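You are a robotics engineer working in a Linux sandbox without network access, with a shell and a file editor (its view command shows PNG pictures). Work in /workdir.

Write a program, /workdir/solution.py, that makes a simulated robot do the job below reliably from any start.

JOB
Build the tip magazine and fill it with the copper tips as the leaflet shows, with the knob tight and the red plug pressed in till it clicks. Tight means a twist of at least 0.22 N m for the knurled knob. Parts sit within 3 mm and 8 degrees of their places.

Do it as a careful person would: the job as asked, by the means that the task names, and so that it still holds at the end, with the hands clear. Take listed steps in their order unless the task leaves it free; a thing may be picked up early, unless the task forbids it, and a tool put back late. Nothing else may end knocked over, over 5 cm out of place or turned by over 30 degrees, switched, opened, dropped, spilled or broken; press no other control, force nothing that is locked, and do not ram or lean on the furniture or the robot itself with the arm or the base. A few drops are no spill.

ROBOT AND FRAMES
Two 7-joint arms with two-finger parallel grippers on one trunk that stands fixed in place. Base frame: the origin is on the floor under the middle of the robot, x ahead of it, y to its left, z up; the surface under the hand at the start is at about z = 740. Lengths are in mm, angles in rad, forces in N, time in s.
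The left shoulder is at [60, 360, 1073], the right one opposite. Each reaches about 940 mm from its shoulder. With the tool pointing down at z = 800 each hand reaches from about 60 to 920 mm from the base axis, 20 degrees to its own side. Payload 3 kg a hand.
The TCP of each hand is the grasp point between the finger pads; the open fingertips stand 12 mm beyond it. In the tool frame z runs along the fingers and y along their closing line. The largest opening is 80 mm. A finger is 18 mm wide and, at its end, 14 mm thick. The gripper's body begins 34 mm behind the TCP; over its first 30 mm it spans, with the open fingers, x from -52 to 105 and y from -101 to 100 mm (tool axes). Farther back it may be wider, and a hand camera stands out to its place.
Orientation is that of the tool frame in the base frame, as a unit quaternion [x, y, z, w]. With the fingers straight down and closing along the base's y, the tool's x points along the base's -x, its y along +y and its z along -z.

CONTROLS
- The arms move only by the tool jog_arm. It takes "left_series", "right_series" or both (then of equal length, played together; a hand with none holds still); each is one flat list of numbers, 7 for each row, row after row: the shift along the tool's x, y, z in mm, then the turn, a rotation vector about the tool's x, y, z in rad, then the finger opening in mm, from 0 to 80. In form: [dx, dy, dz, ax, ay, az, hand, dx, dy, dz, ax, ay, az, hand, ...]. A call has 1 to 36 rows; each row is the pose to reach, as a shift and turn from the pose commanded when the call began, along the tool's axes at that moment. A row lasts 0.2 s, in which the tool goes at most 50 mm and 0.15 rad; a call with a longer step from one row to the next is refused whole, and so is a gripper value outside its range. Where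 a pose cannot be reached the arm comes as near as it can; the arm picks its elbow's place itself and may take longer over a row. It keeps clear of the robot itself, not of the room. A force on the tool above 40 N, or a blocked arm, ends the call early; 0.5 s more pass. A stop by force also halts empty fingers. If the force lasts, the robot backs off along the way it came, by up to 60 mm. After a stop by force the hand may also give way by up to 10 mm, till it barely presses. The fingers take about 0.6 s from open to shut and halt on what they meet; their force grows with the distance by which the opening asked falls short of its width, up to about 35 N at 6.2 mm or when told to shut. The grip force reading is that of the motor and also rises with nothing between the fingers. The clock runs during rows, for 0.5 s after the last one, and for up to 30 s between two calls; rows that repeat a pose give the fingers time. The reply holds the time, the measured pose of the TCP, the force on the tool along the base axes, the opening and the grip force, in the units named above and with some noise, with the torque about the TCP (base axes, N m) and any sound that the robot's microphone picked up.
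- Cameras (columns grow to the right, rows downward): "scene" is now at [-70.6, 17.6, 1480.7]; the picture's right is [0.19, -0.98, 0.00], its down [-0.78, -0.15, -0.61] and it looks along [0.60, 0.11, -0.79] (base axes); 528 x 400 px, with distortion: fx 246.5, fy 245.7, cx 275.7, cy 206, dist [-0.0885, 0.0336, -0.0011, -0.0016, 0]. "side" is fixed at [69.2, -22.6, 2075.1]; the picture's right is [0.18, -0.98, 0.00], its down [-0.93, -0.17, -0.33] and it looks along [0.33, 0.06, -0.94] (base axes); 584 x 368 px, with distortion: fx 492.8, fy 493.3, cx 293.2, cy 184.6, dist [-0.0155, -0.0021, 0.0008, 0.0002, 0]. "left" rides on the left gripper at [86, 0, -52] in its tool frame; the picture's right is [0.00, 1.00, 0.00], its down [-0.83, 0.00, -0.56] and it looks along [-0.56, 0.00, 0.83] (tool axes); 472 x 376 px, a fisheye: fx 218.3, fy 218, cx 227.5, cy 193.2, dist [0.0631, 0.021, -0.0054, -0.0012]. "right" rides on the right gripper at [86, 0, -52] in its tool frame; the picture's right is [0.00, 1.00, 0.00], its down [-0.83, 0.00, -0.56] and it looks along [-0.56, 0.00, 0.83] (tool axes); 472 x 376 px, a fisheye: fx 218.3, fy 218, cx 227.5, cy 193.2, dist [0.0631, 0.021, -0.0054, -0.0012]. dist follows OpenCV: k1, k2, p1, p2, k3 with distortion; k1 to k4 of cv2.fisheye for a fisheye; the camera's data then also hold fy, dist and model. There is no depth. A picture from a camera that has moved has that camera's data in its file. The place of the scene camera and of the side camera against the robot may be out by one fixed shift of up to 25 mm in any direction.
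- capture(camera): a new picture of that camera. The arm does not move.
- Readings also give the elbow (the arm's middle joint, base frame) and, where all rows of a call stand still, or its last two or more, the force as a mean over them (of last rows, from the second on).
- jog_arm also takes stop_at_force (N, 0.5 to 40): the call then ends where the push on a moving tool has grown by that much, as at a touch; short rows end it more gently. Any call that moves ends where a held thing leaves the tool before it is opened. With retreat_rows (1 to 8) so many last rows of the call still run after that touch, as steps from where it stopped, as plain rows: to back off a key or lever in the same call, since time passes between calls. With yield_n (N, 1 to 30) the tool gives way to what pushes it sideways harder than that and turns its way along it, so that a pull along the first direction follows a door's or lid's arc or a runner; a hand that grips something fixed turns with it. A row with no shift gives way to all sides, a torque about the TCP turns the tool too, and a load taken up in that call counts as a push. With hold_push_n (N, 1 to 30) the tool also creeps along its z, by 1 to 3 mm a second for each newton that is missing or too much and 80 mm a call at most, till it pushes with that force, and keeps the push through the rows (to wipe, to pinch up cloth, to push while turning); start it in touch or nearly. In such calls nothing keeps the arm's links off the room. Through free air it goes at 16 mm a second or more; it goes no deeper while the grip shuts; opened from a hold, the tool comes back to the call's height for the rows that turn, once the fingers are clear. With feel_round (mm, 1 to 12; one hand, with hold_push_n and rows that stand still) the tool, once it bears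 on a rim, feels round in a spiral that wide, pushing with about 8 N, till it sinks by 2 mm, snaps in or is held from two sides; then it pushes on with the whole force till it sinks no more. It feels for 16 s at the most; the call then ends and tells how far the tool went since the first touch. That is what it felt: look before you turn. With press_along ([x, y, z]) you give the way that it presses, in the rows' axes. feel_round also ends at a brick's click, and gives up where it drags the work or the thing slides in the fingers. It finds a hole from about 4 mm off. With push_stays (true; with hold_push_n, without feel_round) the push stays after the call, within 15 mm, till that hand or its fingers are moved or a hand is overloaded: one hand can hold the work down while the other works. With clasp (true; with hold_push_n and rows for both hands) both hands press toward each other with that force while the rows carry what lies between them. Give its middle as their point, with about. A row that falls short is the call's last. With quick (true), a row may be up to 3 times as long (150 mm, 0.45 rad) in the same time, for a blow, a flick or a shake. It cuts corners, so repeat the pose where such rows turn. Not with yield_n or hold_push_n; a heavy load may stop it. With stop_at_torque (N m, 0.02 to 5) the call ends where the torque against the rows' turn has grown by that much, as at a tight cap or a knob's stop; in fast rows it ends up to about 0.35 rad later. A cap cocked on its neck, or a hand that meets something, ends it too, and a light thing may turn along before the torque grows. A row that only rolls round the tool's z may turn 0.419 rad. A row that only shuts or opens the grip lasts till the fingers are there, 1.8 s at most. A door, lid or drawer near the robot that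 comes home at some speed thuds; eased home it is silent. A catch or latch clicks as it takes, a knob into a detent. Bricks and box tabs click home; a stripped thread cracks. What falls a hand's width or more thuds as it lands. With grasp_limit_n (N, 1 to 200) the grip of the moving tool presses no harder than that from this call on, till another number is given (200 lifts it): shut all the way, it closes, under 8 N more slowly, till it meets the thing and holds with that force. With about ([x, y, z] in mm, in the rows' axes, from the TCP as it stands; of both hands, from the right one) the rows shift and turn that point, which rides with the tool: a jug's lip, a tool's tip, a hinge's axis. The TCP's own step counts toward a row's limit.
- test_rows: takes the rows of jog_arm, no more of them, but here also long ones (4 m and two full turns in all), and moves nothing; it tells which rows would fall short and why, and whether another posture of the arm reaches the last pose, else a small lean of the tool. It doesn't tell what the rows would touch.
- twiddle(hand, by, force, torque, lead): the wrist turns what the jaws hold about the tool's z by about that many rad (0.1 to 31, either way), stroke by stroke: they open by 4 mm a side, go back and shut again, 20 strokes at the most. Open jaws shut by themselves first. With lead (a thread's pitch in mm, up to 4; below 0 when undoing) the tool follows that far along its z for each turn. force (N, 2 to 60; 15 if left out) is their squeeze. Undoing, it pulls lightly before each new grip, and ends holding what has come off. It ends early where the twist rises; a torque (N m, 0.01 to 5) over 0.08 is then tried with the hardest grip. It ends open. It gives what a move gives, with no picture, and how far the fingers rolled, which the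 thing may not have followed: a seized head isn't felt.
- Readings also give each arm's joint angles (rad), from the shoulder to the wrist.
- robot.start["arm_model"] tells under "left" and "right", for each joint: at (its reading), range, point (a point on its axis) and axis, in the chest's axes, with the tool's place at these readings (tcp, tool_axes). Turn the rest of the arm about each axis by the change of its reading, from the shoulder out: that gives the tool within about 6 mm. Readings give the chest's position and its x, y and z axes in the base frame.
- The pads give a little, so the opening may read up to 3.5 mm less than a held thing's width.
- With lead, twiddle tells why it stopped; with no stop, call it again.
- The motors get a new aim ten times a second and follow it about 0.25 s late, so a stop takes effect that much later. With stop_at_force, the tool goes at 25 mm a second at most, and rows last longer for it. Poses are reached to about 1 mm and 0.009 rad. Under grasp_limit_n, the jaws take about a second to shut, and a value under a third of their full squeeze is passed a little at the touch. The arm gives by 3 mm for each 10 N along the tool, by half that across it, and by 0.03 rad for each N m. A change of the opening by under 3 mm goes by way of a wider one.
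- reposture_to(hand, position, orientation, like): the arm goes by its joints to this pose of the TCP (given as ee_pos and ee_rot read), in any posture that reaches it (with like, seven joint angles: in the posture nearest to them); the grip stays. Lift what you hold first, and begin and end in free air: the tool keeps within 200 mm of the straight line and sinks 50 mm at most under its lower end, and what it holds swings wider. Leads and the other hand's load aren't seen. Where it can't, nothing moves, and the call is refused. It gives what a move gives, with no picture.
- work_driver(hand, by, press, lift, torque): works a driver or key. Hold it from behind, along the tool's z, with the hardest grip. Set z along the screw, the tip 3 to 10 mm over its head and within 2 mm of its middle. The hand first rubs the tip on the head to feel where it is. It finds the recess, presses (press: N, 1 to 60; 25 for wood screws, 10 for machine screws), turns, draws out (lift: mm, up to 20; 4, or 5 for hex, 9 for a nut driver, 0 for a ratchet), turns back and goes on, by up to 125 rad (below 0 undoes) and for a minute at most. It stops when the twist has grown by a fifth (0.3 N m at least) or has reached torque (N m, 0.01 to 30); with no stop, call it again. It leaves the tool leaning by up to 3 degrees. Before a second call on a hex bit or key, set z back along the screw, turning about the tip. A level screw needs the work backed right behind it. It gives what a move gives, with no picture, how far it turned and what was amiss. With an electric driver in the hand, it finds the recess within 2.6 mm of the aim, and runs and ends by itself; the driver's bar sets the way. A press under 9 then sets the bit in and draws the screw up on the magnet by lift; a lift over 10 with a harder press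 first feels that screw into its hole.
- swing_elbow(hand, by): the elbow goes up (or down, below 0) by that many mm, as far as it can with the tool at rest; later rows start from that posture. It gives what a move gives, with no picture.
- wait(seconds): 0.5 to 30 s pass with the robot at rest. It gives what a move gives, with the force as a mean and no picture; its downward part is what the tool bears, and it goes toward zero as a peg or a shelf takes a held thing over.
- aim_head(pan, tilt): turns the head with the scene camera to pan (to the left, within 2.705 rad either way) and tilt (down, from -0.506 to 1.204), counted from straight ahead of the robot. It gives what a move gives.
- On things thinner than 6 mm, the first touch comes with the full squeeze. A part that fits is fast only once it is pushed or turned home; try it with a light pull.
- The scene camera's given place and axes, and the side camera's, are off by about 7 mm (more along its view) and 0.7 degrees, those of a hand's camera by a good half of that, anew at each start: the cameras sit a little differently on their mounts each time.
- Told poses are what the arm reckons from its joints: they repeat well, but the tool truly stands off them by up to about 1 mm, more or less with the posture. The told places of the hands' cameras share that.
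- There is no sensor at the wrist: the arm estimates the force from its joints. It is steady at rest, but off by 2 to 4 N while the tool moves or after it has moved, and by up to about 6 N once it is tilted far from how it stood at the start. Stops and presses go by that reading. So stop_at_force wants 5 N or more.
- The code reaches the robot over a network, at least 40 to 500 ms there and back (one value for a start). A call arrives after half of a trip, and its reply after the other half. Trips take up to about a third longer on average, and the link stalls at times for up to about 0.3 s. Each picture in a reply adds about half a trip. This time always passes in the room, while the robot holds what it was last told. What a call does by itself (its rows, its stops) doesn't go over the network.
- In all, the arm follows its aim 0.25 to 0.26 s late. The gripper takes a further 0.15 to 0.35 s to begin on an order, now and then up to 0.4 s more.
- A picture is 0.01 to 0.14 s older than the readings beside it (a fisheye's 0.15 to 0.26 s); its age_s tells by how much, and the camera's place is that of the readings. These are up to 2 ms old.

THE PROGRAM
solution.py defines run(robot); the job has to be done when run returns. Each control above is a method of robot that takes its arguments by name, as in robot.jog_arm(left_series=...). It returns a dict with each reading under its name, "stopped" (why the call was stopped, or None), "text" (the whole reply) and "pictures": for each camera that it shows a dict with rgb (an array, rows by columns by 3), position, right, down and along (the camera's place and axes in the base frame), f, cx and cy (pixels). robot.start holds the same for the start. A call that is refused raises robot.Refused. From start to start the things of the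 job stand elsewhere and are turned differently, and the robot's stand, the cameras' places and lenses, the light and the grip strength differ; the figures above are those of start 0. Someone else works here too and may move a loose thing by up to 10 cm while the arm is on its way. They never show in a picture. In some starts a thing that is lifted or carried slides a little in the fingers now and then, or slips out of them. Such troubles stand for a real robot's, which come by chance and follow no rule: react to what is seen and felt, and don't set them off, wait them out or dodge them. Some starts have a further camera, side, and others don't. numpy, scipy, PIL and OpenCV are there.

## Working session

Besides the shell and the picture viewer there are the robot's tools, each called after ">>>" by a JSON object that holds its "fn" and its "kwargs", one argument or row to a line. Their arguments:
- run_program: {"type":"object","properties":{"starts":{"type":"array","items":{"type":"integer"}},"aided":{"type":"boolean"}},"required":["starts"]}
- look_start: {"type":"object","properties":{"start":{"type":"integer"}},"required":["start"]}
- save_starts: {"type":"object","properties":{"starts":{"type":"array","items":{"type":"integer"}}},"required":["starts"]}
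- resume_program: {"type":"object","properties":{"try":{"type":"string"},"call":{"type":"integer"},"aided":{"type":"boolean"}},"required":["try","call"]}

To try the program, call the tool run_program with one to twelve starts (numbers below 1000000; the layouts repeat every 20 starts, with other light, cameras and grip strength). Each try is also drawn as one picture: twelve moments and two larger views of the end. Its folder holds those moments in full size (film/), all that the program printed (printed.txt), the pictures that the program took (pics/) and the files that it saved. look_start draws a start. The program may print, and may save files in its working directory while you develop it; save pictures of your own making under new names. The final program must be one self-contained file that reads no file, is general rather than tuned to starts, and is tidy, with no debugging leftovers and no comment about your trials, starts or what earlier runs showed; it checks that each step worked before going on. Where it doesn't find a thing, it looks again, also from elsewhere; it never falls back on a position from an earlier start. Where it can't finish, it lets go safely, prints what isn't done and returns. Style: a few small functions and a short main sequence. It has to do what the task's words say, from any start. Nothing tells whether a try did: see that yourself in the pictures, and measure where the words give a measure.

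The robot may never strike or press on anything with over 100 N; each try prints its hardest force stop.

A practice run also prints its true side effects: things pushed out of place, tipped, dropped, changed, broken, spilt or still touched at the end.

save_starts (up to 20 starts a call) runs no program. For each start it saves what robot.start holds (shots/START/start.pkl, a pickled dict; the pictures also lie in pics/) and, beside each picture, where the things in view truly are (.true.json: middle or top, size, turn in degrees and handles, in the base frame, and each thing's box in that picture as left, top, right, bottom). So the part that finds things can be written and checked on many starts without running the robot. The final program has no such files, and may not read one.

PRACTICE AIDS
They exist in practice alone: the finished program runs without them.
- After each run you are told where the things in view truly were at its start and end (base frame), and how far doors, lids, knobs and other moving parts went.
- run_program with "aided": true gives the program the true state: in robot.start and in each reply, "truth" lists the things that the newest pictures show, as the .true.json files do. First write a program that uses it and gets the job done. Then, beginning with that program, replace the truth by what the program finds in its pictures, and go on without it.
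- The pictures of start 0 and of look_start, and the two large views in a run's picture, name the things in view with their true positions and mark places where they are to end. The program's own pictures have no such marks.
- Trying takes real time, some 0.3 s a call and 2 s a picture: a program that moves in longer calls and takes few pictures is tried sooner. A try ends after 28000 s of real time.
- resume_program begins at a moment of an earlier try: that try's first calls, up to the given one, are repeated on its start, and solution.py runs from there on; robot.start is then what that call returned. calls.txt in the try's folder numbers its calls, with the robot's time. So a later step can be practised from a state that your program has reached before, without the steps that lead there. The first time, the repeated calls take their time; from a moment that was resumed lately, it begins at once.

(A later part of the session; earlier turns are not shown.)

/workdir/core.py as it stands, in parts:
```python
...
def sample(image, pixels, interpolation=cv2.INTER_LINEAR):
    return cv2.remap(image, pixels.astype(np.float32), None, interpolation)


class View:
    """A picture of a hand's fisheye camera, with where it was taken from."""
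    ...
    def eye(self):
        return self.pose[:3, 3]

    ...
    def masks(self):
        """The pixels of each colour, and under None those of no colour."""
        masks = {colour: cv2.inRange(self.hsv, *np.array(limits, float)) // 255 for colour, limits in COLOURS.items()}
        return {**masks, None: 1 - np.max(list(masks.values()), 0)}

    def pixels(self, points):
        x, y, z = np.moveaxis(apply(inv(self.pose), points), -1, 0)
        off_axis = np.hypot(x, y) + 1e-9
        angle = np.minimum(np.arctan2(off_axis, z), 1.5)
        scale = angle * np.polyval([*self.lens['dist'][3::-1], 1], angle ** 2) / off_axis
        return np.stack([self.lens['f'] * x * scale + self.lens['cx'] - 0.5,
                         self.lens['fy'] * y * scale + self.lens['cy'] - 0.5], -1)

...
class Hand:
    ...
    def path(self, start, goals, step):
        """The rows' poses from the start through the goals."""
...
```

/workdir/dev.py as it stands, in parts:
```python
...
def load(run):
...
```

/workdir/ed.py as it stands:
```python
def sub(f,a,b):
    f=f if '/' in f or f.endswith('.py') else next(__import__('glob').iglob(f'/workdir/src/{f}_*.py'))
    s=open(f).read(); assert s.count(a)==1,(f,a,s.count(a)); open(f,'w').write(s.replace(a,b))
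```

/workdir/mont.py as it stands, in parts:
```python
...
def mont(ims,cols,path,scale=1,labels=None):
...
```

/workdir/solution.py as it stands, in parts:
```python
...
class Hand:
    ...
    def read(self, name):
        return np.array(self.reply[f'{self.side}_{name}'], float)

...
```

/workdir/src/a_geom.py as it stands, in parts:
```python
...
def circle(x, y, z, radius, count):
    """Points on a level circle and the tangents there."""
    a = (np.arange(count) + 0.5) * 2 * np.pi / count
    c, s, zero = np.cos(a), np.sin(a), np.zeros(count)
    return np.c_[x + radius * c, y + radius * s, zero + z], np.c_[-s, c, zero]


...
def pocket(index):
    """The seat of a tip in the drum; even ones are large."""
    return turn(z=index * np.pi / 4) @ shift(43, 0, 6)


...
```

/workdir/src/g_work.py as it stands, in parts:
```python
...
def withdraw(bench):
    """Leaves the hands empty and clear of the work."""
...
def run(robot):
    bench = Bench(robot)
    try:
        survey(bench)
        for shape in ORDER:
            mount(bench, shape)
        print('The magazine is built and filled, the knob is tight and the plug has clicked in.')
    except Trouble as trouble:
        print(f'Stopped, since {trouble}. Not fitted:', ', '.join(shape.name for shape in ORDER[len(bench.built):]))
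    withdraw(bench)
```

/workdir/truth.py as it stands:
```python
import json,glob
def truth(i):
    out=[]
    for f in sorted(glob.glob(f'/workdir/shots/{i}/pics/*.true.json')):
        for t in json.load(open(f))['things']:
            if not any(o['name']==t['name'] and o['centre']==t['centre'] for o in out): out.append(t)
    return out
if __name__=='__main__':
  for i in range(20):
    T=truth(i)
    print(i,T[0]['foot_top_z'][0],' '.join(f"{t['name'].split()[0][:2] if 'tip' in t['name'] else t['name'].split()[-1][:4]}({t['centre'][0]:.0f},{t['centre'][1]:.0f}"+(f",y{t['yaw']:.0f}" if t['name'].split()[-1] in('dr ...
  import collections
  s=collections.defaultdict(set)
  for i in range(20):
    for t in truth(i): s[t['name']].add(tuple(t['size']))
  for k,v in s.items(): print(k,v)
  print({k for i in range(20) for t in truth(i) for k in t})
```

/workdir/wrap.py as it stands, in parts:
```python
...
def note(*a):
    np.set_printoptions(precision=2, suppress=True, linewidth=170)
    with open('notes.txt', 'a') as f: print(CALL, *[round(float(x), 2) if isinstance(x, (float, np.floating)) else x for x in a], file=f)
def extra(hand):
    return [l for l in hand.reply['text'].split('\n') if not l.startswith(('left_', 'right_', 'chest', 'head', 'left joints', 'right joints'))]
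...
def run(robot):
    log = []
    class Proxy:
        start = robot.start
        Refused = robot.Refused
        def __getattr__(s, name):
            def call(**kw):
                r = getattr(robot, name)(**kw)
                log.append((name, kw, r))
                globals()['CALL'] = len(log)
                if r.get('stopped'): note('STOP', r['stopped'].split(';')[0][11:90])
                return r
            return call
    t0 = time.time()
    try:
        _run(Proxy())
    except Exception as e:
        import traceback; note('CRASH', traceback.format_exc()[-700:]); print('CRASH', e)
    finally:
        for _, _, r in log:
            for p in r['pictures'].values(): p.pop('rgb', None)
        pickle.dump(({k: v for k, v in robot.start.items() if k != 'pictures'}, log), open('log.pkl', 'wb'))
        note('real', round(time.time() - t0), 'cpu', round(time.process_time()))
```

```bash
cd /workdir && cat > mkfinal.py <<'E'
import ast, re, glob, collections
s=''.join(open(f).read() for f in sorted(glob.glob('/workdir/src/[a-z]_*.py')))
s=''.join(l for l in s.splitlines(True) if not re.match(r'\s*(note\(|before = base\.pose)',l))
assert 'note(' not in s and 'extra(' not in s
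tree=ast.parse(s)
open('/workdir/solution.py','w').write(s)
words=collections.Counter(re.findall(r'[A-Za-z_]\w*',s))
names=[n.name for n in ast.walk(tree) if isinstance(n,(ast.FunctionDef,ast.ClassDef))]+[n.id for n in ast.walk(tree) if isinstance(n,ast.Name) and isinstance(n.ctx,ast.Store)]+[a.asname or a.name for n in ast.walk(tree) if isinstance(n,(ast.Import,ast.ImportFrom)) for a in n.names]
print('unused',sorted({n for n in names if words[n]<2}))
print('long',[(i+1,len(l)) for i,l in enumerate(s.splitlines()) if len(l)>120], 'lines',s.count('\n'))
fs=[(n.end_lineno-n.lineno+1,n.name) for n in ast.walk(tree) if isinstance(n,ast.FunctionDef)]
print(len(fs),sorted(fs)[-6:])
for f in ast.walk(tree):
    if isinstance(f,ast.FunctionDef):
        loads={n.id for n in ast.walk(f) if isinstance(n,ast.Name) and isinstance(n.ctx,ast.Load)}
        st={n.id for n in ast.walk(f) if isinstance(n,ast.Name) and isinstance(n.ctx,ast.Store)}|{a.arg for a in f.args.args}
        if st-loads-{'_','self'}: print('unused in',f.name,st-loads-{'_','self'})
E
python3 mkfinal.py; grep -n "#" solution.py | cut -c1-150
```

```text
unused ['run']
long [] lines 1385
153 [(17, 'pick'), (18, 'outline'), (18, 'survey'), (20, 'edges'), (22, 'advance'), (22, 'settle')]
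28:# ---------------------------------------------------------------- poses
83:# ---------------------------------------------------------------- shapes
116:    grip_z: float = 0.0        # height of the TCP when the first tube is gripped from above
117:    entry: float = 0.0         # how far above its seat it begins to go on or in
118:    rests: tuple = ((0, 0),)   # the (yaw, tilt), in degrees, in which it may lie on the table
119:    domed: bool = False        # whether the first tube is rounded off below, down to z = 0
202:ROCKED = turned(60, 26)   # a tip may stay aslant on its round end, which shows only from close by
240:    quality: float = 0.0       # how well the pictures bear it out, from 0 to 1
241:    inspected: bool = False    # whether it was seen from so near that its size is certain
287:# ---------------------------------------------------------------- pictures
289:# How far a fit may shift (x, y, z) and turn (about x, y, z) what it fits.
295:# Least and greatest hue, saturation and brightness, with the table taken as a grey of brightness 1.
493:# ---------------------------------------------------------------- finding things
667:# ---------------------------------------------------------------- hands
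669:REACH = 785.0   # from the shoulder, with the fingers down
682:        self.held = None   # the part in the fingers, with its pose in the tool frame
684:        self.barred = []   # poses that did not work, each with a radius
784:# ---------------------------------------------------------------- the bench
787:FLOORS = (8, 18, 34, 54, 72)   # heights above the table at which a fallen part may come to rest
796:        self.clues = []   # points near which a missing part may be
998:# ---------------------------------------------------------------- planning
1000:GAP = 8.0                         # how much wider than a part the fingers open to take it
1001:FLIP = -30 * DEG, 56 * DEG        # the hand's lean before and after it turns a part over
1141:# ---------------------------------------------------------------- the work
1143:THREAD = 7.5    # how far the knob is above its seat when its thread takes
1144:TIGHT = 0.26    # the least twist, in N m, that counts as tight; 0.22 is asked for
```

View /workdir/runs/023_start109/film.png

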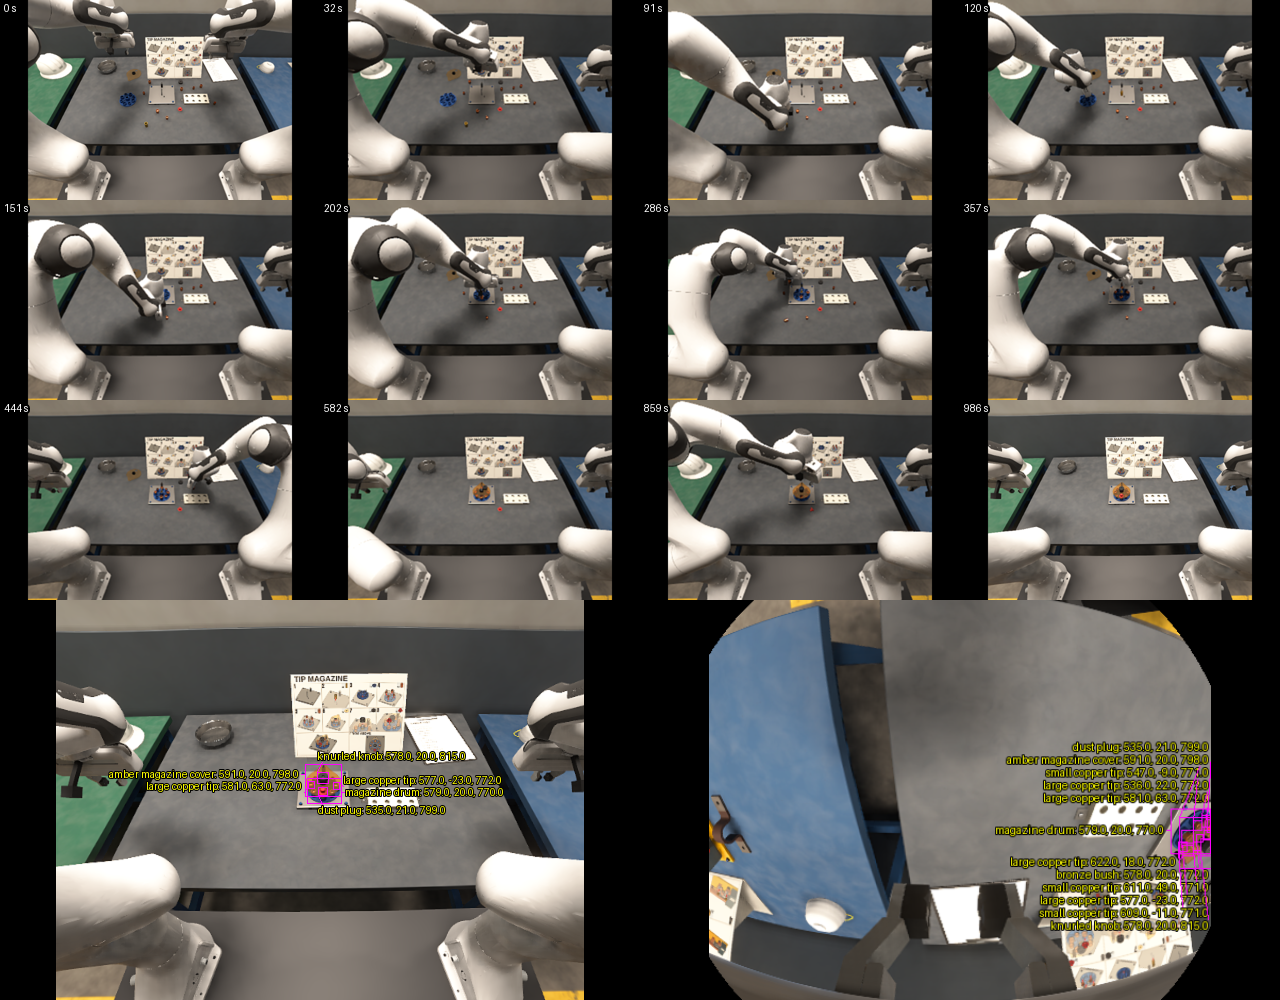

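```bash
cd /workdir && python3 - <<'E'
from ed import sub
s=open('/workdir/src/g_work.py').read()
if 'finally:' not in s:
    sub('g','''ORDER[len(bench.built):]))
    withdraw(bench)''','''ORDER[len(bench.built):]))
    finally:
        withdraw(bench)''')
E
python3 mkfinal.py && tail -16 solution.py && grep -nE "open\(|pickle|truth|imread|imwrite" solution.py; cp solution.py final_1.py
```

```text
unused ['run']
long [] lines 1386
153 [(17, 'pick'), (18, 'outline'), (18, 'survey'), (20, 'edges'), (22, 'advance'), (22, 'settle')]
    for hand in bench.hands:
        with suppress(Trouble):
            park(hand)


def run(robot):
    bench = Bench(robot)
    try:
        survey(bench)
        for shape in ORDER:
            mount(bench, shape)
        print('The magazine is built and filled, the knob is tight and the plug has clicked in.')
    except Trouble as trouble:
        print(f'Stopped, since {trouble}. Not fitted:', ', '.join(shape.name for shape in ORDER[len(bench.built):]))
    finally:
        withdraw(bench)
```

>>> {"fn": "run_program", "kwargs": {
  "starts": [200,203,214,215,218,213,207,201,210,216]
}}

```text
start 200: the program ran to its end; ended at 723 s after 225 calls; force stops 0; side effects: none; picture: runs/024_start200/film.png
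truly, at the start (base frame, mm): bronze bush middle [439.0, 52.0, 758.0], turned -79.0 degrees; magazine drum middle [454.0, 275.0, 756.0], turned -177.0 degrees; large copper tip middle [408.0, -76.0, 753.0], turned 74.0 degrees; small copper tip middle [433.0, -158.0, 752.0], turned -17.0 degrees; large copper tip middle [341.0, -91.0, 753.0], turned -89.0 degrees; small copper tip middle [731.0, 49.0, 752.0], turned 121.0 degrees; large copper tip middle [632.0, -130.0, 753.0], turned -18.0 degrees; small copper tip middle [782.0, -198.0, 752.0], turned 176.0 degrees; large copper tip middle [323.0, -158.0, 753.0], turned 156.0 degrees; small copper tip middle [469.0, -38.0, 752.0], turned -1.0 degrees; amber magazine cover middle [688.0, 308.0, 748.0], turned -89.0 degrees; knurled knob middle [667.0, 195.0, 749.0], turned 100.0 degrees; dust plug middle [721.0, -5.0, 750.0], turned 51.0 degrees; leaflet middle [880.0, 67.0, 873.0], turned -92.0 degrees
truly, at the end (base frame, mm): bronze bush middle [578.0, 70.0, 772.0], turned -72.0 degrees; magazine drum middle [578.0, 70.0, 770.0], turned -180.0 degrees; large copper tip middle [578.0, 114.0, 772.0], turned 82.0 degrees; small copper tip middle [548.0, 101.0, 771.0], turned -35.0 degrees; large copper tip middle [536.0, 70.0, 772.0], turned -130.0 degrees; small copper tip middle [609.0, 101.0, 771.0], turned 105.0 degrees; large copper tip middle [621.0, 70.0, 772.0], turned -40.0 degrees; small copper tip middle [609.0, 40.0, 771.0], turned 158.0 degrees; large copper tip middle [578.0, 28.0, 772.0], turned 152.0 degrees; small copper tip middle [548.0, 39.0, 771.0], turned 45.0 degrees; amber magazine cover middle [591.0, 70.0, 798.0], turned -90.0 degrees; knurled knob middle [578.0, 70.0, 815.0],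 turned 46.0 degrees; dust plug middle [536.0, 70.0, 799.0], turned -40.0 degrees
The magazine is built and filled, the knob is tight and the plug has clicked in.

start 203: the program ran to its end; ended at 780 s after 263 calls; force stops 0; side effects: none; picture: runs/024_start203/film.png
truly, at the start (base frame, mm): bronze bush middle [712.0, 70.0, 758.0], turned 9.0 degrees; magazine drum middle [429.0, 218.0, 756.0], turned -43.0 degrees; large copper tip middle [658.0, -266.0, 753.0], turned 66.0 degrees; small copper tip middle [401.0, -277.0, 752.0], turned 70.0 degrees; large copper tip middle [599.0, 201.0, 753.0], turned -68.0 degrees; small copper tip middle [650.0, -79.0, 752.0], turned -107.0 degrees; large copper tip middle [350.0, 26.0, 753.0], turned 101.0 degrees; small copper tip middle [421.0, -182.0, 752.0], turned -61.0 degrees; large copper tip middle [460.0, -3.0, 753.0], turned 115.0 degrees; small copper tip middle [616.0, -31.0, 752.0], turned -114.0 degrees; amber magazine cover middle [700.0, 314.0, 748.0], turned -82.0 degrees; knurled knob middle [476.0, -340.0, 749.0], turned 125.0 degrees; dust plug middle [441.0, 71.0, 750.0], turned 73.0 degrees; leaflet middle [868.0, -18.0, 873.0], turned -89.0 degrees
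truly, at the end (base frame, mm): bronze bush middle [578.0, 71.0, 772.0], turned -3.0 degrees; magazine drum middle [578.0, 71.0, 770.0], turned -87.0 degrees; large copper tip middle [575.0, 114.0, 772.0], turned 108.0 degrees; small copper tip middle [549.0, 39.0, 771.0], turned 148.0 degrees; large copper tip middle [620.0, 74.0, 772.0], turned -64.0 degrees; small copper tip middle [607.0, 103.0, 771.0], turned -52.0 degrees; large copper tip middle [535.0, 68.0, 772.0], turned 151.0 degrees; small copper tip middle [546.0, 99.0, 771.0], turned -55.0 degrees; large copper tip middle [580.0, 28.0, 772.0], turned 115.0 degrees; small copper tip middle [610.0, 42.0, 771.0], turned -137.0 degrees; amber magazine cover middle [591.0, 71.0, 798.0], turned -90.0 degrees; knurled knob middle [578.0, 70.0, 815.0], turned 141.0 degrees; dust plug middle [535.0, 71.0, 799.0], turned 82.0 degrees
Trying again, since the large tip is not where it was.
The magazine is built and filled, the knob is tight and the plug has clicked in.

start 214: the program ran to its end; ended at 703 s after 222 calls; force stops 0; side effects: none; picture: runs/024_start214/film.png
truly, at the start (base frame, mm): bronze bush middle [736.0, 148.0, 758.0], turned -3.0 degrees; magazine drum middle [576.0, 261.0, 756.0], turned 26.0 degrees; large copper tip middle [721.0, -153.0, 753.0], turned 112.0 degrees; small copper tip middle [495.0, 73.0, 752.0], turned 55.0 degrees; large copper tip middle [668.0, -233.0, 753.0], turned -113.0 degrees; small copper tip middle [484.0, -214.0, 752.0], turned -57.0 degrees; large copper tip middle [435.0, -101.0, 753.0], turned 31.0 degrees; small copper tip middle [517.0, -117.0, 752.0], turned 59.0 degrees; large copper tip middle [500.0, -11.0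, 753.0], turned 39.0 degrees; small copper tip middle [446.0, -57.0, 752.0], turned -44.0 degrees; amber magazine cover middle [771.0, 293.0, 748.0], turned -169.0 degrees; knurled knob middle [429.0, -278.0, 749.0], turned -24.0 degrees; dust plug middle [719.0, -99.0, 750.0], turned 55.0 degrees; leaflet middle [942.0, -68.0, 873.0], turned -87.0 degrees
truly, at the end (base frame, mm): bronze bush middle [628.0, 20.0, 772.0], turned -16.0 degrees; magazine drum middle [628.0, 20.0, 770.0], turned 1.0 degrees; large copper tip middle [671.0, 21.0, 772.0], turned 100.0 degrees; small copper tip middle [658.0, -10.0, 771.0], turned -29.0 degrees; large copper tip middle [628.0, 64.0, 772.0], turned -72.0 degrees; small copper tip middle [597.0, 50.0, 771.0], turned -63.0 degrees; large copper tip middle [585.0, 20.0, 772.0], turned -2.0 degrees; small copper tip middle [598.0, -10.0, 771.0], turned 121.0 degrees; large copper tip middle [629.0, -22.0, 772.0], turned 33.0 degrees; small copper tip middle [658.0, 51.0, 771.0], turned 1.0 degrees; amber magazine cover middle [640.0, 20.0, 798.0], turned -90.0 degrees; knurled knob middle [628.0, 20.0, 815.0], turned -58.0 degrees; dust plug middle [585.0, 20.0, 799.0], turned 15.0 degrees
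The magazine is built and filled, the knob is tight and the plug has clicked in.

start 215: the program ran to its end; ended at 934 s after 349 calls; force stops 0; side effects: none; picture: runs/024_start215/film.png
truly, at the start (base frame, mm): bronze bush middle [377.0, 92.0, 758.0], turned 127.0 degrees; magazine drum middle [552.0, 317.0, 756.0], turned 69.0 degrees; large copper tip middle [365.0, -211.0, 753.0], turned -109.0 degrees; small copper tip middle [663.0, -73.0, 752.0], turned -36.0 degrees; large copper tip middle [572.0, -348.0, 753.0], turned 131.0 degrees; small copper tip middle [718.0, 12.0, 752.0], turned 143.0 degrees; large copper tip middle [621.0, -259.0, 753.0], turned -161.0 degrees; small copper tip middle [359.0, -90.0, 752.0], turned 129.0 degrees; large copper tip middle [628.0, -212.0, 753.0], turned 148.0 degrees; small copper tip middle [629.0, -136.0, 752.0], turned 172.0 degrees; amber magazine cover middle [839.0, 333.0, 748.0], turned -42.0 degrees; knurled knob middle [506.0, 188.0, 749.0], turned 43.0 degrees; dust plug middle [693.0, -191.0, 750.0], turned 122.0 degrees; leaflet middle [891.0, -14.0, 873.0], turned -100.0 degrees
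truly, at the end (base frame, mm): bronze bush middle [578.0, 70.0, 772.0], turned 148.0 degrees; magazine drum middle [578.0, 71.0, 770.0], turned 89.0 degrees; large copper tip middle [578.0, 28.0, 772.0], turned -101.0 degrees; small copper tip middle [548.0, 102.0, 771.0], turned 151.0 degrees; large copper tip middle [536.0, 71.0, 772.0], turned 129.0 degrees; small copper tip middle [610.0, 101.0, 771.0], turned -133.0 degrees; large copper tip middle [579.0, 113.0, 772.0], turned -122.0 degrees; small copper tip middle [548.0, 41.0, 771.0], turned 174.0 degrees; large copper tip middle [622.0, 70.0, 772.0], turned 136.0 degrees; small copper tip middle [609.0, 40.0, 771.0], turned 73.0 degrees; amber magazine cover middle [591.0, 70.0, 798.0], turned -91.0 degrees; knurled knob middle [578.0, 70.0, 815.0], turned -12.0 degrees; dust plug middle [535.0, 71.0, 799.0], turned 102.0 degrees
Trying again, since a part slipped out of the fingers.
Trying again, since the small tip is not between the fingers.
Trying again, since a part slipped out of the fingers.
Trying again, since a part slipped out of the fingers.
Trying again, since the small tip is not where it was.
The magazine is built and filled, the knob is tight and the plug has clicked in.

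start 218: the program ran to its end; ended at 748 s after 249 calls; force stops 0; side effects: none; picture: runs/024_start218/film.png
truly, at the start (base frame, mm): bronze bush middle [559.0, 219.0, 758.0], turned -162.0 degrees; magazine drum middle [445.0, 237.0, 756.0], turned 1.0 degrees; large copper tip middle [524.0, -90.0, 750.0], turned -170.0 degrees; small copper tip middle [684.0, -107.0, 752.0], turned 87.0 degrees; large copper tip middle [572.0, -394.0, 753.0], turned 39.0 degrees; small copper tip middle [635.0, -212.0, 752.0], turned 25.0 degrees; large copper tip middle [471.0, -65.0, 753.0], turned -74.0 degrees; small copper tip middle [444.0, -184.0, 752.0], turned -128.0 degrees; large copper tip middle [689.0, -275.0, 753.0], turned -39.0 degrees; small copper tip middle [473.0, -313.0, 752.0], turned 127.0 degrees; amber magazine cover middle [688.0, 274.0, 748.0], turned 1.0 degrees; knurled knob middle [376.0, 55.0, 749.0], turned 95.0 degrees; dust plug middle [554.0, 148.0, 750.0], turned 8.0 degrees; leaflet middle [868.0, 68.0, 873.0], turned -92.0 degrees
truly, at the end (base frame, mm): bronze bush middle [578.0, 20.0, 772.0], turned 174.0 degrees; magazine drum middle [578.0, 21.0, 770.0], turned 0.0 degrees; large copper tip middle [622.0, 20.0, 772.0], turned -139.0 degrees; small copper tip middle [610.0, 51.0, 771.0], turned 150.0 degrees; large copper tip middle [536.0, 21.0, 772.0], turned 47.0 degrees; small copper tip middle [548.0, 51.0, 771.0], turned 35.0 degrees; large copper tip middle [578.0, -22.0, 772.0], turned -50.0 degrees; small copper tip middle [609.0, -10.0, 771.0], turned -146.0 degrees; large copper tip middle [579.0, 64.0, 772.0], turned -14.0 degrees; small copper tip middle [548.0, -10.0, 771.0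], turned -158.0 degrees; amber magazine cover middle [590.0, 20.0, 798.0], turned -90.0 degrees; knurled knob middle [578.0, 20.0, 815.0], turned 54.0 degrees; dust plug middle [534.0, 21.0, 799.0], turned 38.0 degrees
The magazine is built and filled, the knob is tight and the plug has clicked in.

start 213: the program ran to its end; ended at 645 s after 231 calls; force stops 0; side effects: none; picture: runs/024_start213/film.png
truly, at the start (base frame, mm): bronze bush middle [622.0, 333.0, 758.0], turned 163.0 degrees; magazine drum middle [405.0, 284.0, 756.0], turned 104.0 degrees; large copper tip middle [656.0, -77.0, 753.0], turned -177.0 degrees; small copper tip middle [709.0, 184.0, 752.0], turned 137.0 degrees; large copper tip middle [467.0, -114.0, 753.0], turned -43.0 degrees; small copper tip middle [434.0, 55.0, 752.0], turned 158.0 degrees; large copper tip middle [668.0, 17.0, 753.0], turned 54.0 degrees; small copper tip middle [700.0, -128.0, 752.0], turned 98.0 degrees; large copper tip middle [601.0, 47.0, 753.0], turned -145.0 degrees; small copper tip middle [549.0, -224.0, 752.0], turned 103.0 degrees; amber magazine cover middle [633.0, 440.0, 748.0], turned 91.0 degrees; knurled knob middle [456.0, 173.0, 749.0], turned -176.0 degrees; dust plug middle [480.0, 56.0, 750.0], turned -167.0 degrees; leaflet middle [864.0, 54.0, 873.0], turned -89.0 degrees
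truly, at the end (base frame, mm): bronze bush middle [578.0, 170.0, 772.0], turned 144.0 degrees; magazine drum middle [578.0, 171.0, 770.0], turned 91.0 degrees; large copper tip middle [578.0, 213.0, 772.0], turned -159.0 degrees; small copper tip middle [548.0, 201.0, 771.0], turned 40.0 degrees; large copper tip middle [579.0, 128.0, 772.0], turned -45.0 degrees; small copper tip middle [548.0, 140.0, 771.0], turned -160.0 degrees; large copper tip middle [621.0, 171.0, 772.0], turned 81.0 degrees; small copper tip middle [609.0, 201.0, 771.0], turned 173.0 degrees; large copper tip middle [536.0, 170.0, 772.0], turned -120.0 degrees; small copper tip middle [609.0, 141.0, 771.0], turned 88.0 degrees; amber magazine cover middle [590.0, 170.0, 798.0], turned -90.0 degrees; knurled knob middle [578.0, 170.0, 815.0], turned 132.0 degrees; dust plug middle [534.0, 171.0, 799.0], turned -126.0 degrees
The magazine is built and filled, the knob is tight and the plug has clicked in.

start 207: the program ran to its end; ended at 721 s after 240 calls; force stops 0; side effects: none; picture: runs/024_start207/film.png
truly, at the start (base frame, mm): bronze bush middle [451.0, 160.0, 758.0], turned 148.0 degrees; magazine drum middle [433.0, 393.0, 756.0], turned 96.0 degrees; large copper tip middle [695.0, 282.0, 753.0], turned 134.0 degrees; small copper tip middle [531.0, -201.0, 752.0], turned 176.0 degrees; large copper tip middle [696.0, -58.0, 753.0], turned 44.0 degrees; small copper tip middle [719.0, 155.0, 752.0], turned 4.0 degrees; large copper tip middle [669.0, -167.0, 753.0], turned 46.0 degrees; small copper tip middle [438.0, 66.0, 752.0], turned 67.0 degrees; large copper tip middle [425.0, -175.0, 753.0], turned 118.0 degrees; small copper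 tip middle [393.0, 11.0, 752.0], turned -145.0 degrees; amber magazine cover middle [698.0, 438.0, 748.0], turned -3.0 degrees; knurled knob middle [350.0, 148.0, 749.0], turned 92.0 degrees; dust plug middle [647.0, 24.0, 750.0], turned -50.0 degrees; leaflet middle [876.0, 100.0, 873.0], turned -98.0 degrees
truly, at the end (base frame, mm): bronze bush middle [578.0, 170.0, 772.0], turned 146.0 degrees; magazine drum middle [578.0, 171.0, 770.0], turned 90.0 degrees; large copper tip middle [536.0, 171.0, 772.0], turned 170.0 degrees; small copper tip middle [609.0, 141.0, 771.0], turned 163.0 degrees; large copper tip middle [622.0, 171.0, 772.0], turned 51.0 degrees; small copper tip middle [609.0, 201.0, 771.0], turned 32.0 degrees; large copper tip middle [578.0, 214.0, 772.0], turned 74.0 degrees; small copper tip middle [548.0, 140.0, 771.0], turned 111.0 degrees; large copper tip middle [579.0, 128.0, 772.0], turned 148.0 degrees; small copper tip middle [548.0, 202.0, 771.0], turned -154.0 degrees; amber magazine cover middle [591.0, 170.0, 798.0], turned -90.0 degrees; knurled knob middle [578.0, 170.0, 815.0], turned 47.0 degrees; dust plug middle [535.0, 170.0, 799.0], turned -10.0 degrees
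Trying again, since the large tip is not between the fingers.
The magazine is built and filled, the knob is tight and the plug has clicked in.

start 201: the program ran to its end; ended at 826 s after 285 calls; force stops 0; side effects: none; picture: runs/024_start201/film.png
truly, at the start (base frame, mm): bronze bush middle [648.0, 38.0, 758.0], turned 125.0 degrees; magazine drum middle [339.0, 288.0, 756.0], turned 150.0 degrees; large copper tip middle [395.0, 70.0, 753.0], turned -40.0 degrees; small copper tip middle [432.0, -169.0, 752.0], turned -104.0 degrees; large copper tip middle [537.0, 58.0, 750.0], turned 176.0 degrees; small copper tip middle [406.0, 122.0, 752.0], turned -118.0 degrees; large copper tip middle [688.0, -59.0, 753.0], turned -1.0 degrees; small copper tip middle [457.0, 183.0, 752.0], turned -141.0 degrees; large copper tip middle [627.0, -26.0, 753.0], turned -93.0 degrees; small copper tip middle [636.0, -175.0, 752.0], turned 17.0 degrees; amber magazine cover middle [592.0, 423.0, 748.0], turned 37.0 degrees; knurled knob middle [454.0, 30.0, 749.0], turned -14.0 degrees; dust plug middle [708.0, 76.0, 750.0], turned -20.0 degrees
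truly, at the end (base frame, mm): bronze bush middle [578.0, 170.0, 772.0], turned 135.0 degrees; magazine drum middle [579.0, 170.0, 770.0], turned 90.0 degrees; large copper tip middle [536.0, 170.0, 772.0], turned -3.0 degrees; small copper tip middle [548.0, 140.0, 771.0], turned -41.0 degrees; large copper tip middle [622.0, 170.0, 772.0], turned -17.0 degrees; small copper tip middle [610.0, 200.0, 771.0], turned 75.0 degrees; large copper tip middle [579.0, 214.0, 772.0], turned 21.0 degrees; small copper tip middle [548.0, 200.0, 771.0], turned -175.0 degrees; large copper tip middle [578.0, 127.0, 772.0], turned -78.0 degrees; small copper tip middle [609.0, 139.0, 771.0], turned 5.0 degrees; amber magazine cover middle [591.0, 170.0, 798.0], turned -90.0 degrees; knurled knob middle [578.0, 170.0, 815.0], turned -59.0 degrees; dust plug middle [535.0, 171.0, 799.0], turned 9.0 degrees
Checking the seat, since a part slipped out of the fingers.
Trying again, since the small tip does not sit fast.
The magazine is built and filled, the knob is tight and the plug has clicked in.

start 210: the program ran to its end; ended at 697 s after 257 calls; force stops 0; side effects: none; picture: runs/024_start210/film.png
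truly, at the start (base frame, mm): bronze bush middle [569.0, 241.0, 758.0], turned -9.0 degrees; magazine drum middle [438.0, 273.0, 756.0], turned -5.0 degrees; large copper tip middle [474.0, -67.0, 753.0], turned -175.0 degrees; small copper tip middle [438.0, 109.0, 752.0], turned -33.0 degrees; large copper tip middle [715.0, -26.0, 753.0], turned -135.0 degrees; small copper tip middle [409.0, 14.0, 752.0], turned -108.0 degrees; large copper tip middle [577.0, -46.0, 750.0], turned -84.0 degrees; small copper tip middle [432.0, -185.0, 752.0], turned -124.0 degrees; large copper tip middle [630.0, -137.0, 753.0], turned 90.0 degrees; small copper tip middle [672.0, -141.0, 752.0], turned 62.0 degrees; amber magazine cover middle [583.0, 349.0, 748.0], turned -3.0 degrees; knurled knob middle [742.0, -199.0, 749.0], turned 146.0 degrees; dust plug middle [727.0, 113.0, 750.0], turned 174.0 degrees
truly, at the end (base frame, mm): bronze bush middle [578.0, 70.0, 772.0], turned -21.0 degrees; magazine drum middle [578.0, 70.0, 770.0], turned -2.0 degrees; large copper tip middle [577.0, 28.0, 772.0], turned 161.0 degrees; small copper tip middle [610.0, 99.0, 771.0], turned -9.0 degrees; large copper tip middle [579.0, 114.0, 772.0], turned -97.0 degrees; small copper tip middle [546.0, 41.0, 771.0], turned -63.0 degrees; large copper tip middle [622.0, 69.0, 772.0], turned 31.0 degrees; small copper tip middle [549.0, 102.0, 771.0], turned -145.0 degrees; large copper tip middle [536.0, 71.0, 772.0], turned 57.0 degrees; small copper tip middle [608.0, 39.0, 771.0], turned 43.0 degrees; amber magazine cover middle [591.0, 71.0, 798.0], turned -90.0 degrees; knurled knob middle [578.0, 70.0, 815.0], turned 114.0 degrees; dust plug middle [535.0, 71.0, 799.0],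 turned 164.0 degrees
The magazine is built and filled, the knob is tight and the plug has clicked in.

start 216: the program ran to its end; ended at 744 s after 261 calls; force stops 0; side effects: none; picture: runs/024_start216/film.png
truly, at the start (base frame, mm): bronze bush middle [511.0, 328.0, 758.0], turned 151.0 degrees; magazine drum middle [412.0, 456.0, 756.0], turned 38.0 degrees; large copper tip middle [628.0, 27.0, 753.0], turned 35.0 degrees; small copper tip middle [389.0, 55.0, 752.0], turned 40.0 degrees; large copper tip middle [746.0, -97.0, 753.0], turned 74.0 degrees; small copper tip middle [727.0, 24.0, 752.0], turned 165.0 degrees; large copper tip middle [577.0, -188.0, 750.0], turned 56.0 degrees; small copper tip middle [423.0, 220.0, 752.0], turned 71.0 degrees; large copper tip middle [408.0, 175.0, 753.0], turned 21.0 degrees; small copper tip middle [412.0, -146.0, 752.0], turned -2.0 degrees; amber magazine cover middle [648.0, 382.0, 748.0], turned -30.0 degrees; knurled knob middle [407.0, -12.0, 749.0], turned -143.0 degrees; dust plug middle [478.0, -241.0, 750.0], turned -122.0 degrees; clipboard middle [888.0, -310.0, 749.0], turned -82.0 degrees; leaflet middle [862.0, 207.0, 873.0], turned -89.0 degrees
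truly, at the end (base frame, mm): bronze bush middle [578.0, 170.0, 772.0], turned 135.0 degrees; magazine drum middle [579.0, 170.0, 770.0], turned -1.0 degrees; large copper tip middle [580.0, 212.0, 772.0], turned 54.0 degrees; small copper tip middle [610.0, 199.0, 771.0], turned 84.0 degrees; large copper tip middle [578.0, 128.0, 772.0], turned 101.0 degrees; small copper tip middle [547.0, 140.0, 771.0], turned 147.0 degrees; large copper tip middle [622.0, 169.0, 772.0], turned -96.0 degrees; small copper tip middle [549.0, 201.0, 771.0], turned 12.0 degrees; large copper tip middle [536.0, 170.0, 772.0], turned 39.0 degrees; small copper tip middle [609.0, 139.0, 771.0], turned -21.0 degrees; amber magazine cover middle [591.0, 171.0, 798.0], turned -91.0 degrees; knurled knob middle [578.0, 170.0, 815.0], turned 152.0 degrees; dust plug middle [535.0, 171.0, 799.0], turned -43.0 degrees
Trying again, since the large tip is not between the fingers.
The magazine is built and filled, the knob is tight and the plug has clicked in.
```

```bash
cd /workdir && ls runs/024_start215 && ls runs/024_start215/pics | tail -8 && tail -42 runs/024_start215/calls.txt | cut -c1-260
```

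```text
calls.txt
film
film.png
pics
printed.txt
solution.py
382_right.json
382_right.png
385_right.json
385_right.png
388_right.json
388_right.png
394_right.json
394_right.png
308 670.0 s jog_arm
309 670.1 s capture
310 672.5 s jog_arm
311 674.5 s jog_arm
312 674.6 s capture
313 676.0 s jog_arm
314 680.0 s jog_arm
315 680.1 s capture
316 681.2 s jog_arm
317 683.1 s jog_arm
318 700.5 s jog_arm
319 744.3 s twiddle
320 749.3 s jog_arm
321 793.9 s twiddle
322 798.8 s jog_arm
323 843.5 s twiddle
324 848.5 s jog_arm
325 877.3 s twiddle
326 878.4 s jog_arm
327 880.9 s jog_arm
328 893.1 s jog_arm
329 895.9 s jog_arm
330 897.9 s jog_arm
331 897.9 s capture
332 902.0 s jog_arm
333 906.8 s jog_arm
334 906.8 s capture
335 909.3 s jog_arm
336 911.2 s jog_arm
337 911.3 s capture
338 912.7 s jog_arm
339 918.5 s jog_arm
340 918.5 s capture
341 919.6 s jog_arm
342 921.0 s jog_arm
343 923.1 s jog_arm
344 925.3 s jog_arm
345 927.3 s jog_arm
346 927.3 s capture
347 931.3 s jog_arm
348 932.1 s jog_arm
349 933.5 s reposture_to
```

```bash
cd /workdir && cat mont.py; cat $(ls runs/024_start215/pics/*.json | tail -1) | head -c 900
```

```text
import pickle,sys,cv2,numpy as np
def mont(ims,cols,path,scale=1,labels=None):
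    o=[]
    for i,im in enumerate(ims):
        im=cv2.resize(np.ascontiguousarray(im),None,fx=scale,fy=scale,interpolation=cv2.INTER_CUBIC)
        if im.ndim==2: im=np.dstack([im]*3)
        im=np.clip(im,0,255).astype(np.uint8)
        if labels: cv2.putText(im,str(labels[i]),(3,14),0,0.45,(255,255,0),1)
        o.append(im)
    h=max(i.shape[0] for i in o); w=max(i.shape[1] for i in o)
    o=[np.pad(i,((0,h-i.shape[0]),(0,w-i.shape[1]),(0,0))) for i in o]
    while len(o)%cols: o.append(np.zeros_like(o[0]))
    cv2.imwrite(path,np.vstack([np.hstack(o[r:r+cols]) for r in range(0,len(o),cols)])[...,::-1])
{"position": [470.9, 17.1, 921.1], "right": [-0.6407, 0.7679, -0.0008], "down": [0.6517, 0.5444, 0.5282], "along": [0.406, 0.3378, -0.8492], "f": 218.3, "cx": 227.5, "cy": 193.2, "fy": 218.0, "dist": [0.0631, 0.021, -0.0054, -0.0012], "model": "fisheye", "age_s": 0.235}
```

```bash
cd /workdir && cat > endpics.py <<'E'
from dev import *
import ast
P=ast.literal_eval(sys.argv[2]); ims=[]; lab=[]
def vw(f):
    p=json.load(open(f[:-3]+'json')); p['rgb']=cv2.imread(f)[...,::-1].copy(); return View(p,np.eye(4),0,np.zeros(6))
def crop(v,c):
    q=v.pixels(np.vstack([circle(*c,z,62,20)[0] for z in (760,800)]+[[(*c,830)]])); m=(q.min(0)+q.max(0))/2; s=int(np.ptp(q,axis=0).max())+8
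    im=cv2.getRectSubPix(v.lens['rgb'],(s,s),tuple(m)); return (255*(cv2.resize(im,(290,290),interpolation=cv2.INTER_CUBIC)/255)**.75)
for s,c in P.items():
    F=[f for f in sorted(glob.glob(f'runs/{sys.argv[1]}_start{s}/pics/*.png')) if not os.path.basename(f).startswith('000')]
    V=[vw(f) for f in F[-40:]]
    def filled(v):
        if norm(v.eye-(*c,780))>230: return -1
        pts=np.vstack([circle(*(pocket(i)[:2,3]+c),785,5,8)[0] for i in range(8)]); px=v.pixels(pts)[None]
        hub=v.pixels(circle(*c,786,12,12)[0])[None]
        return sample(v.masks['copper']|v.masks['red'],px).mean()*(sample(v.masks['blue'],hub).mean()>.3)
    k=max(i for i in range(len(V)-12) if filled(V[i])>.4)
    ims+=[crop(V[k],c),crop(V[-1],c)]; lab+=[f'{s} tips',f'{s} end']
mont(ims,4 if len(ims)%6 else 6,'v/end.png',1,lab)
E
python3 endpics.py 024 "{200:(578,70),203:(578,70),214:(628,20),215:(578,70),218:(578,20),213:(578,170),207:(578,170),201:(578,170),210:(578,70),216:(578,170)}" && echo ok
```

```text
ok
```

View /workdir/v/end.png

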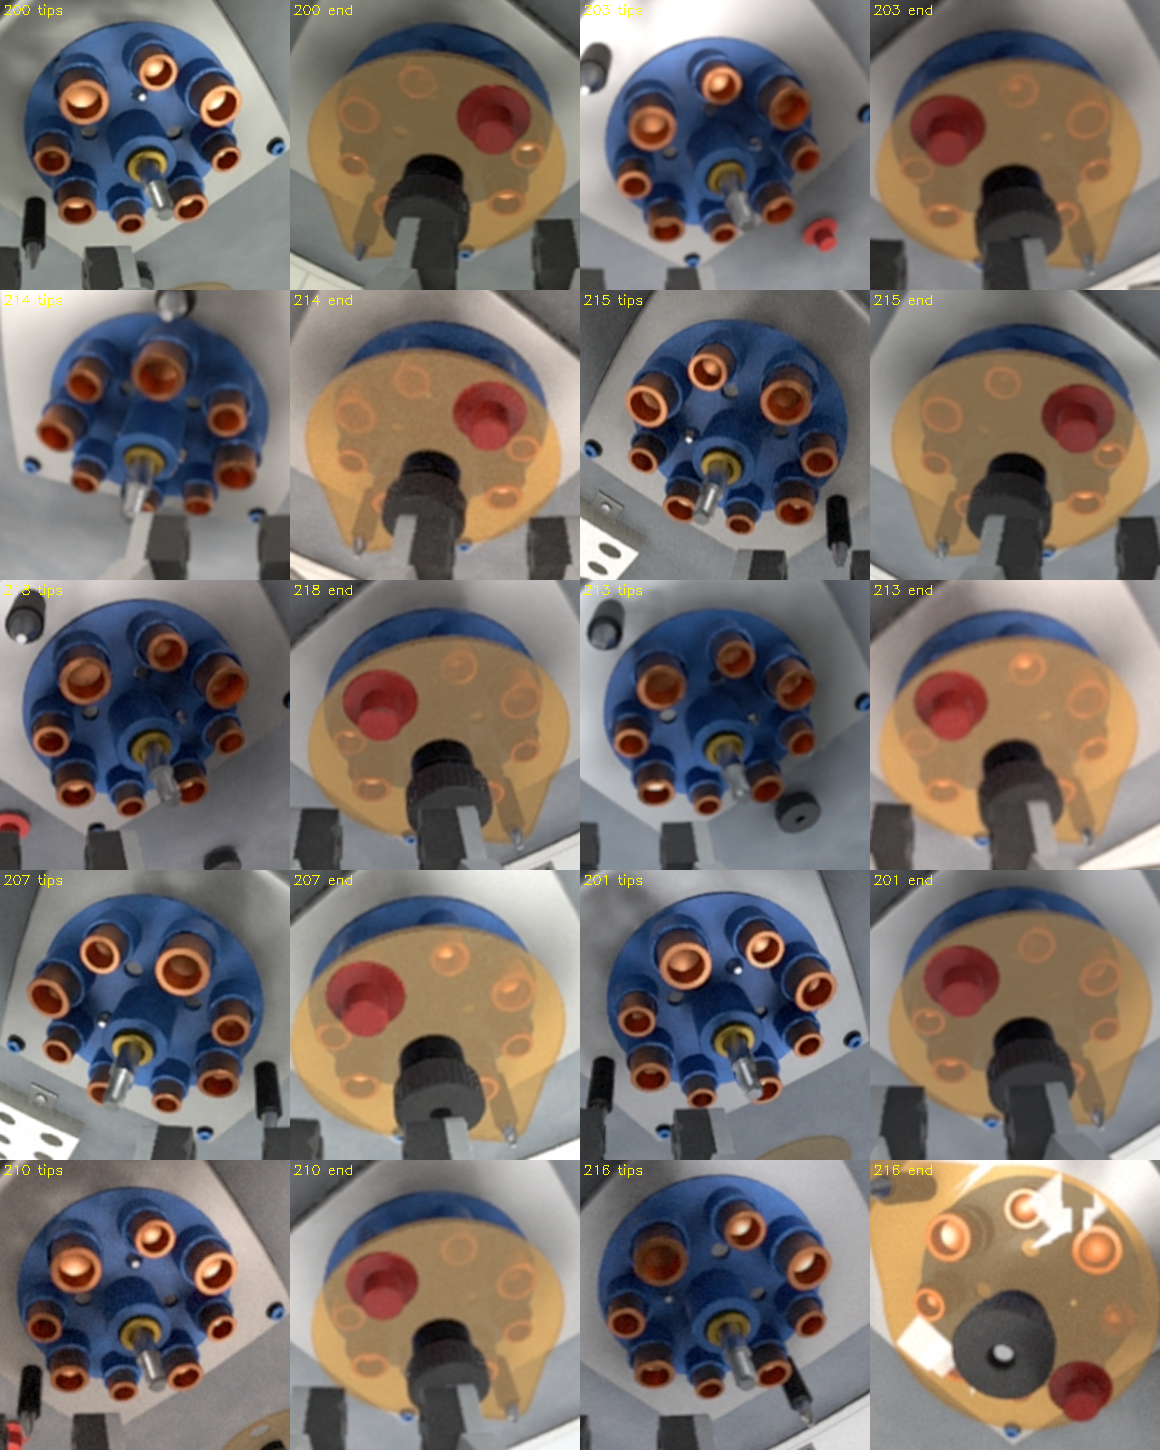

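```bash
cd /workdir && cat > retry.py <<'E'
from dev import *
ims=[];lab=[]
for s in sys.argv[2:]:
    F=[f for f in sorted(glob.glob(f'runs/{sys.argv[1]}_start{s}/pics/*.png')) if not os.path.basename(f).startswith('000')]
    Z=[json.load(open(f[:-3]+'json'))['position'][2] for f in F]
    for i in range(14,len(F)-2):
        if np.allclose(Z[i:i+3],(962,962,992),atol=3) and not abs(Z[i-1]-992)<3:
            for k in (i-2,i-1,i):
                im=cv2.imread(F[k])[20:330,70:400,::-1]; ims.append(255*(im/255)**.75); lab.append(f'{s} {os.path.basename(F[k])[:-4]} z{Z[k]:.0f}')
print(lab); mont(ims,6,'v/retry.png',.75,lab)
E
python3 retry.py 024 203 207 216 215 201 && echo ok
```

```text
['203 112_right z898', '203 115_left z886', '203 118_left z962', '207 088_right z885', '207 091_right z820', '207 094_right z963', '216 131_right z824', '216 135_right z759', '216 137_right z962', '215 045_left z892', '215 048_left z827', '215 054_left z962', '215 170_right z886', '215 174_right z821', '215 176_right z963', '215 183_right z885', '215 186_right z820', '215 190_right z962', '215 201_left z885', '215 204_left z821', '215 209_left z963', '215 223_right z828', '215 232_left z825', '215 236_right z962', '201 192_left z820', '201 198_left z968', '201 200_left z963']
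ok
```

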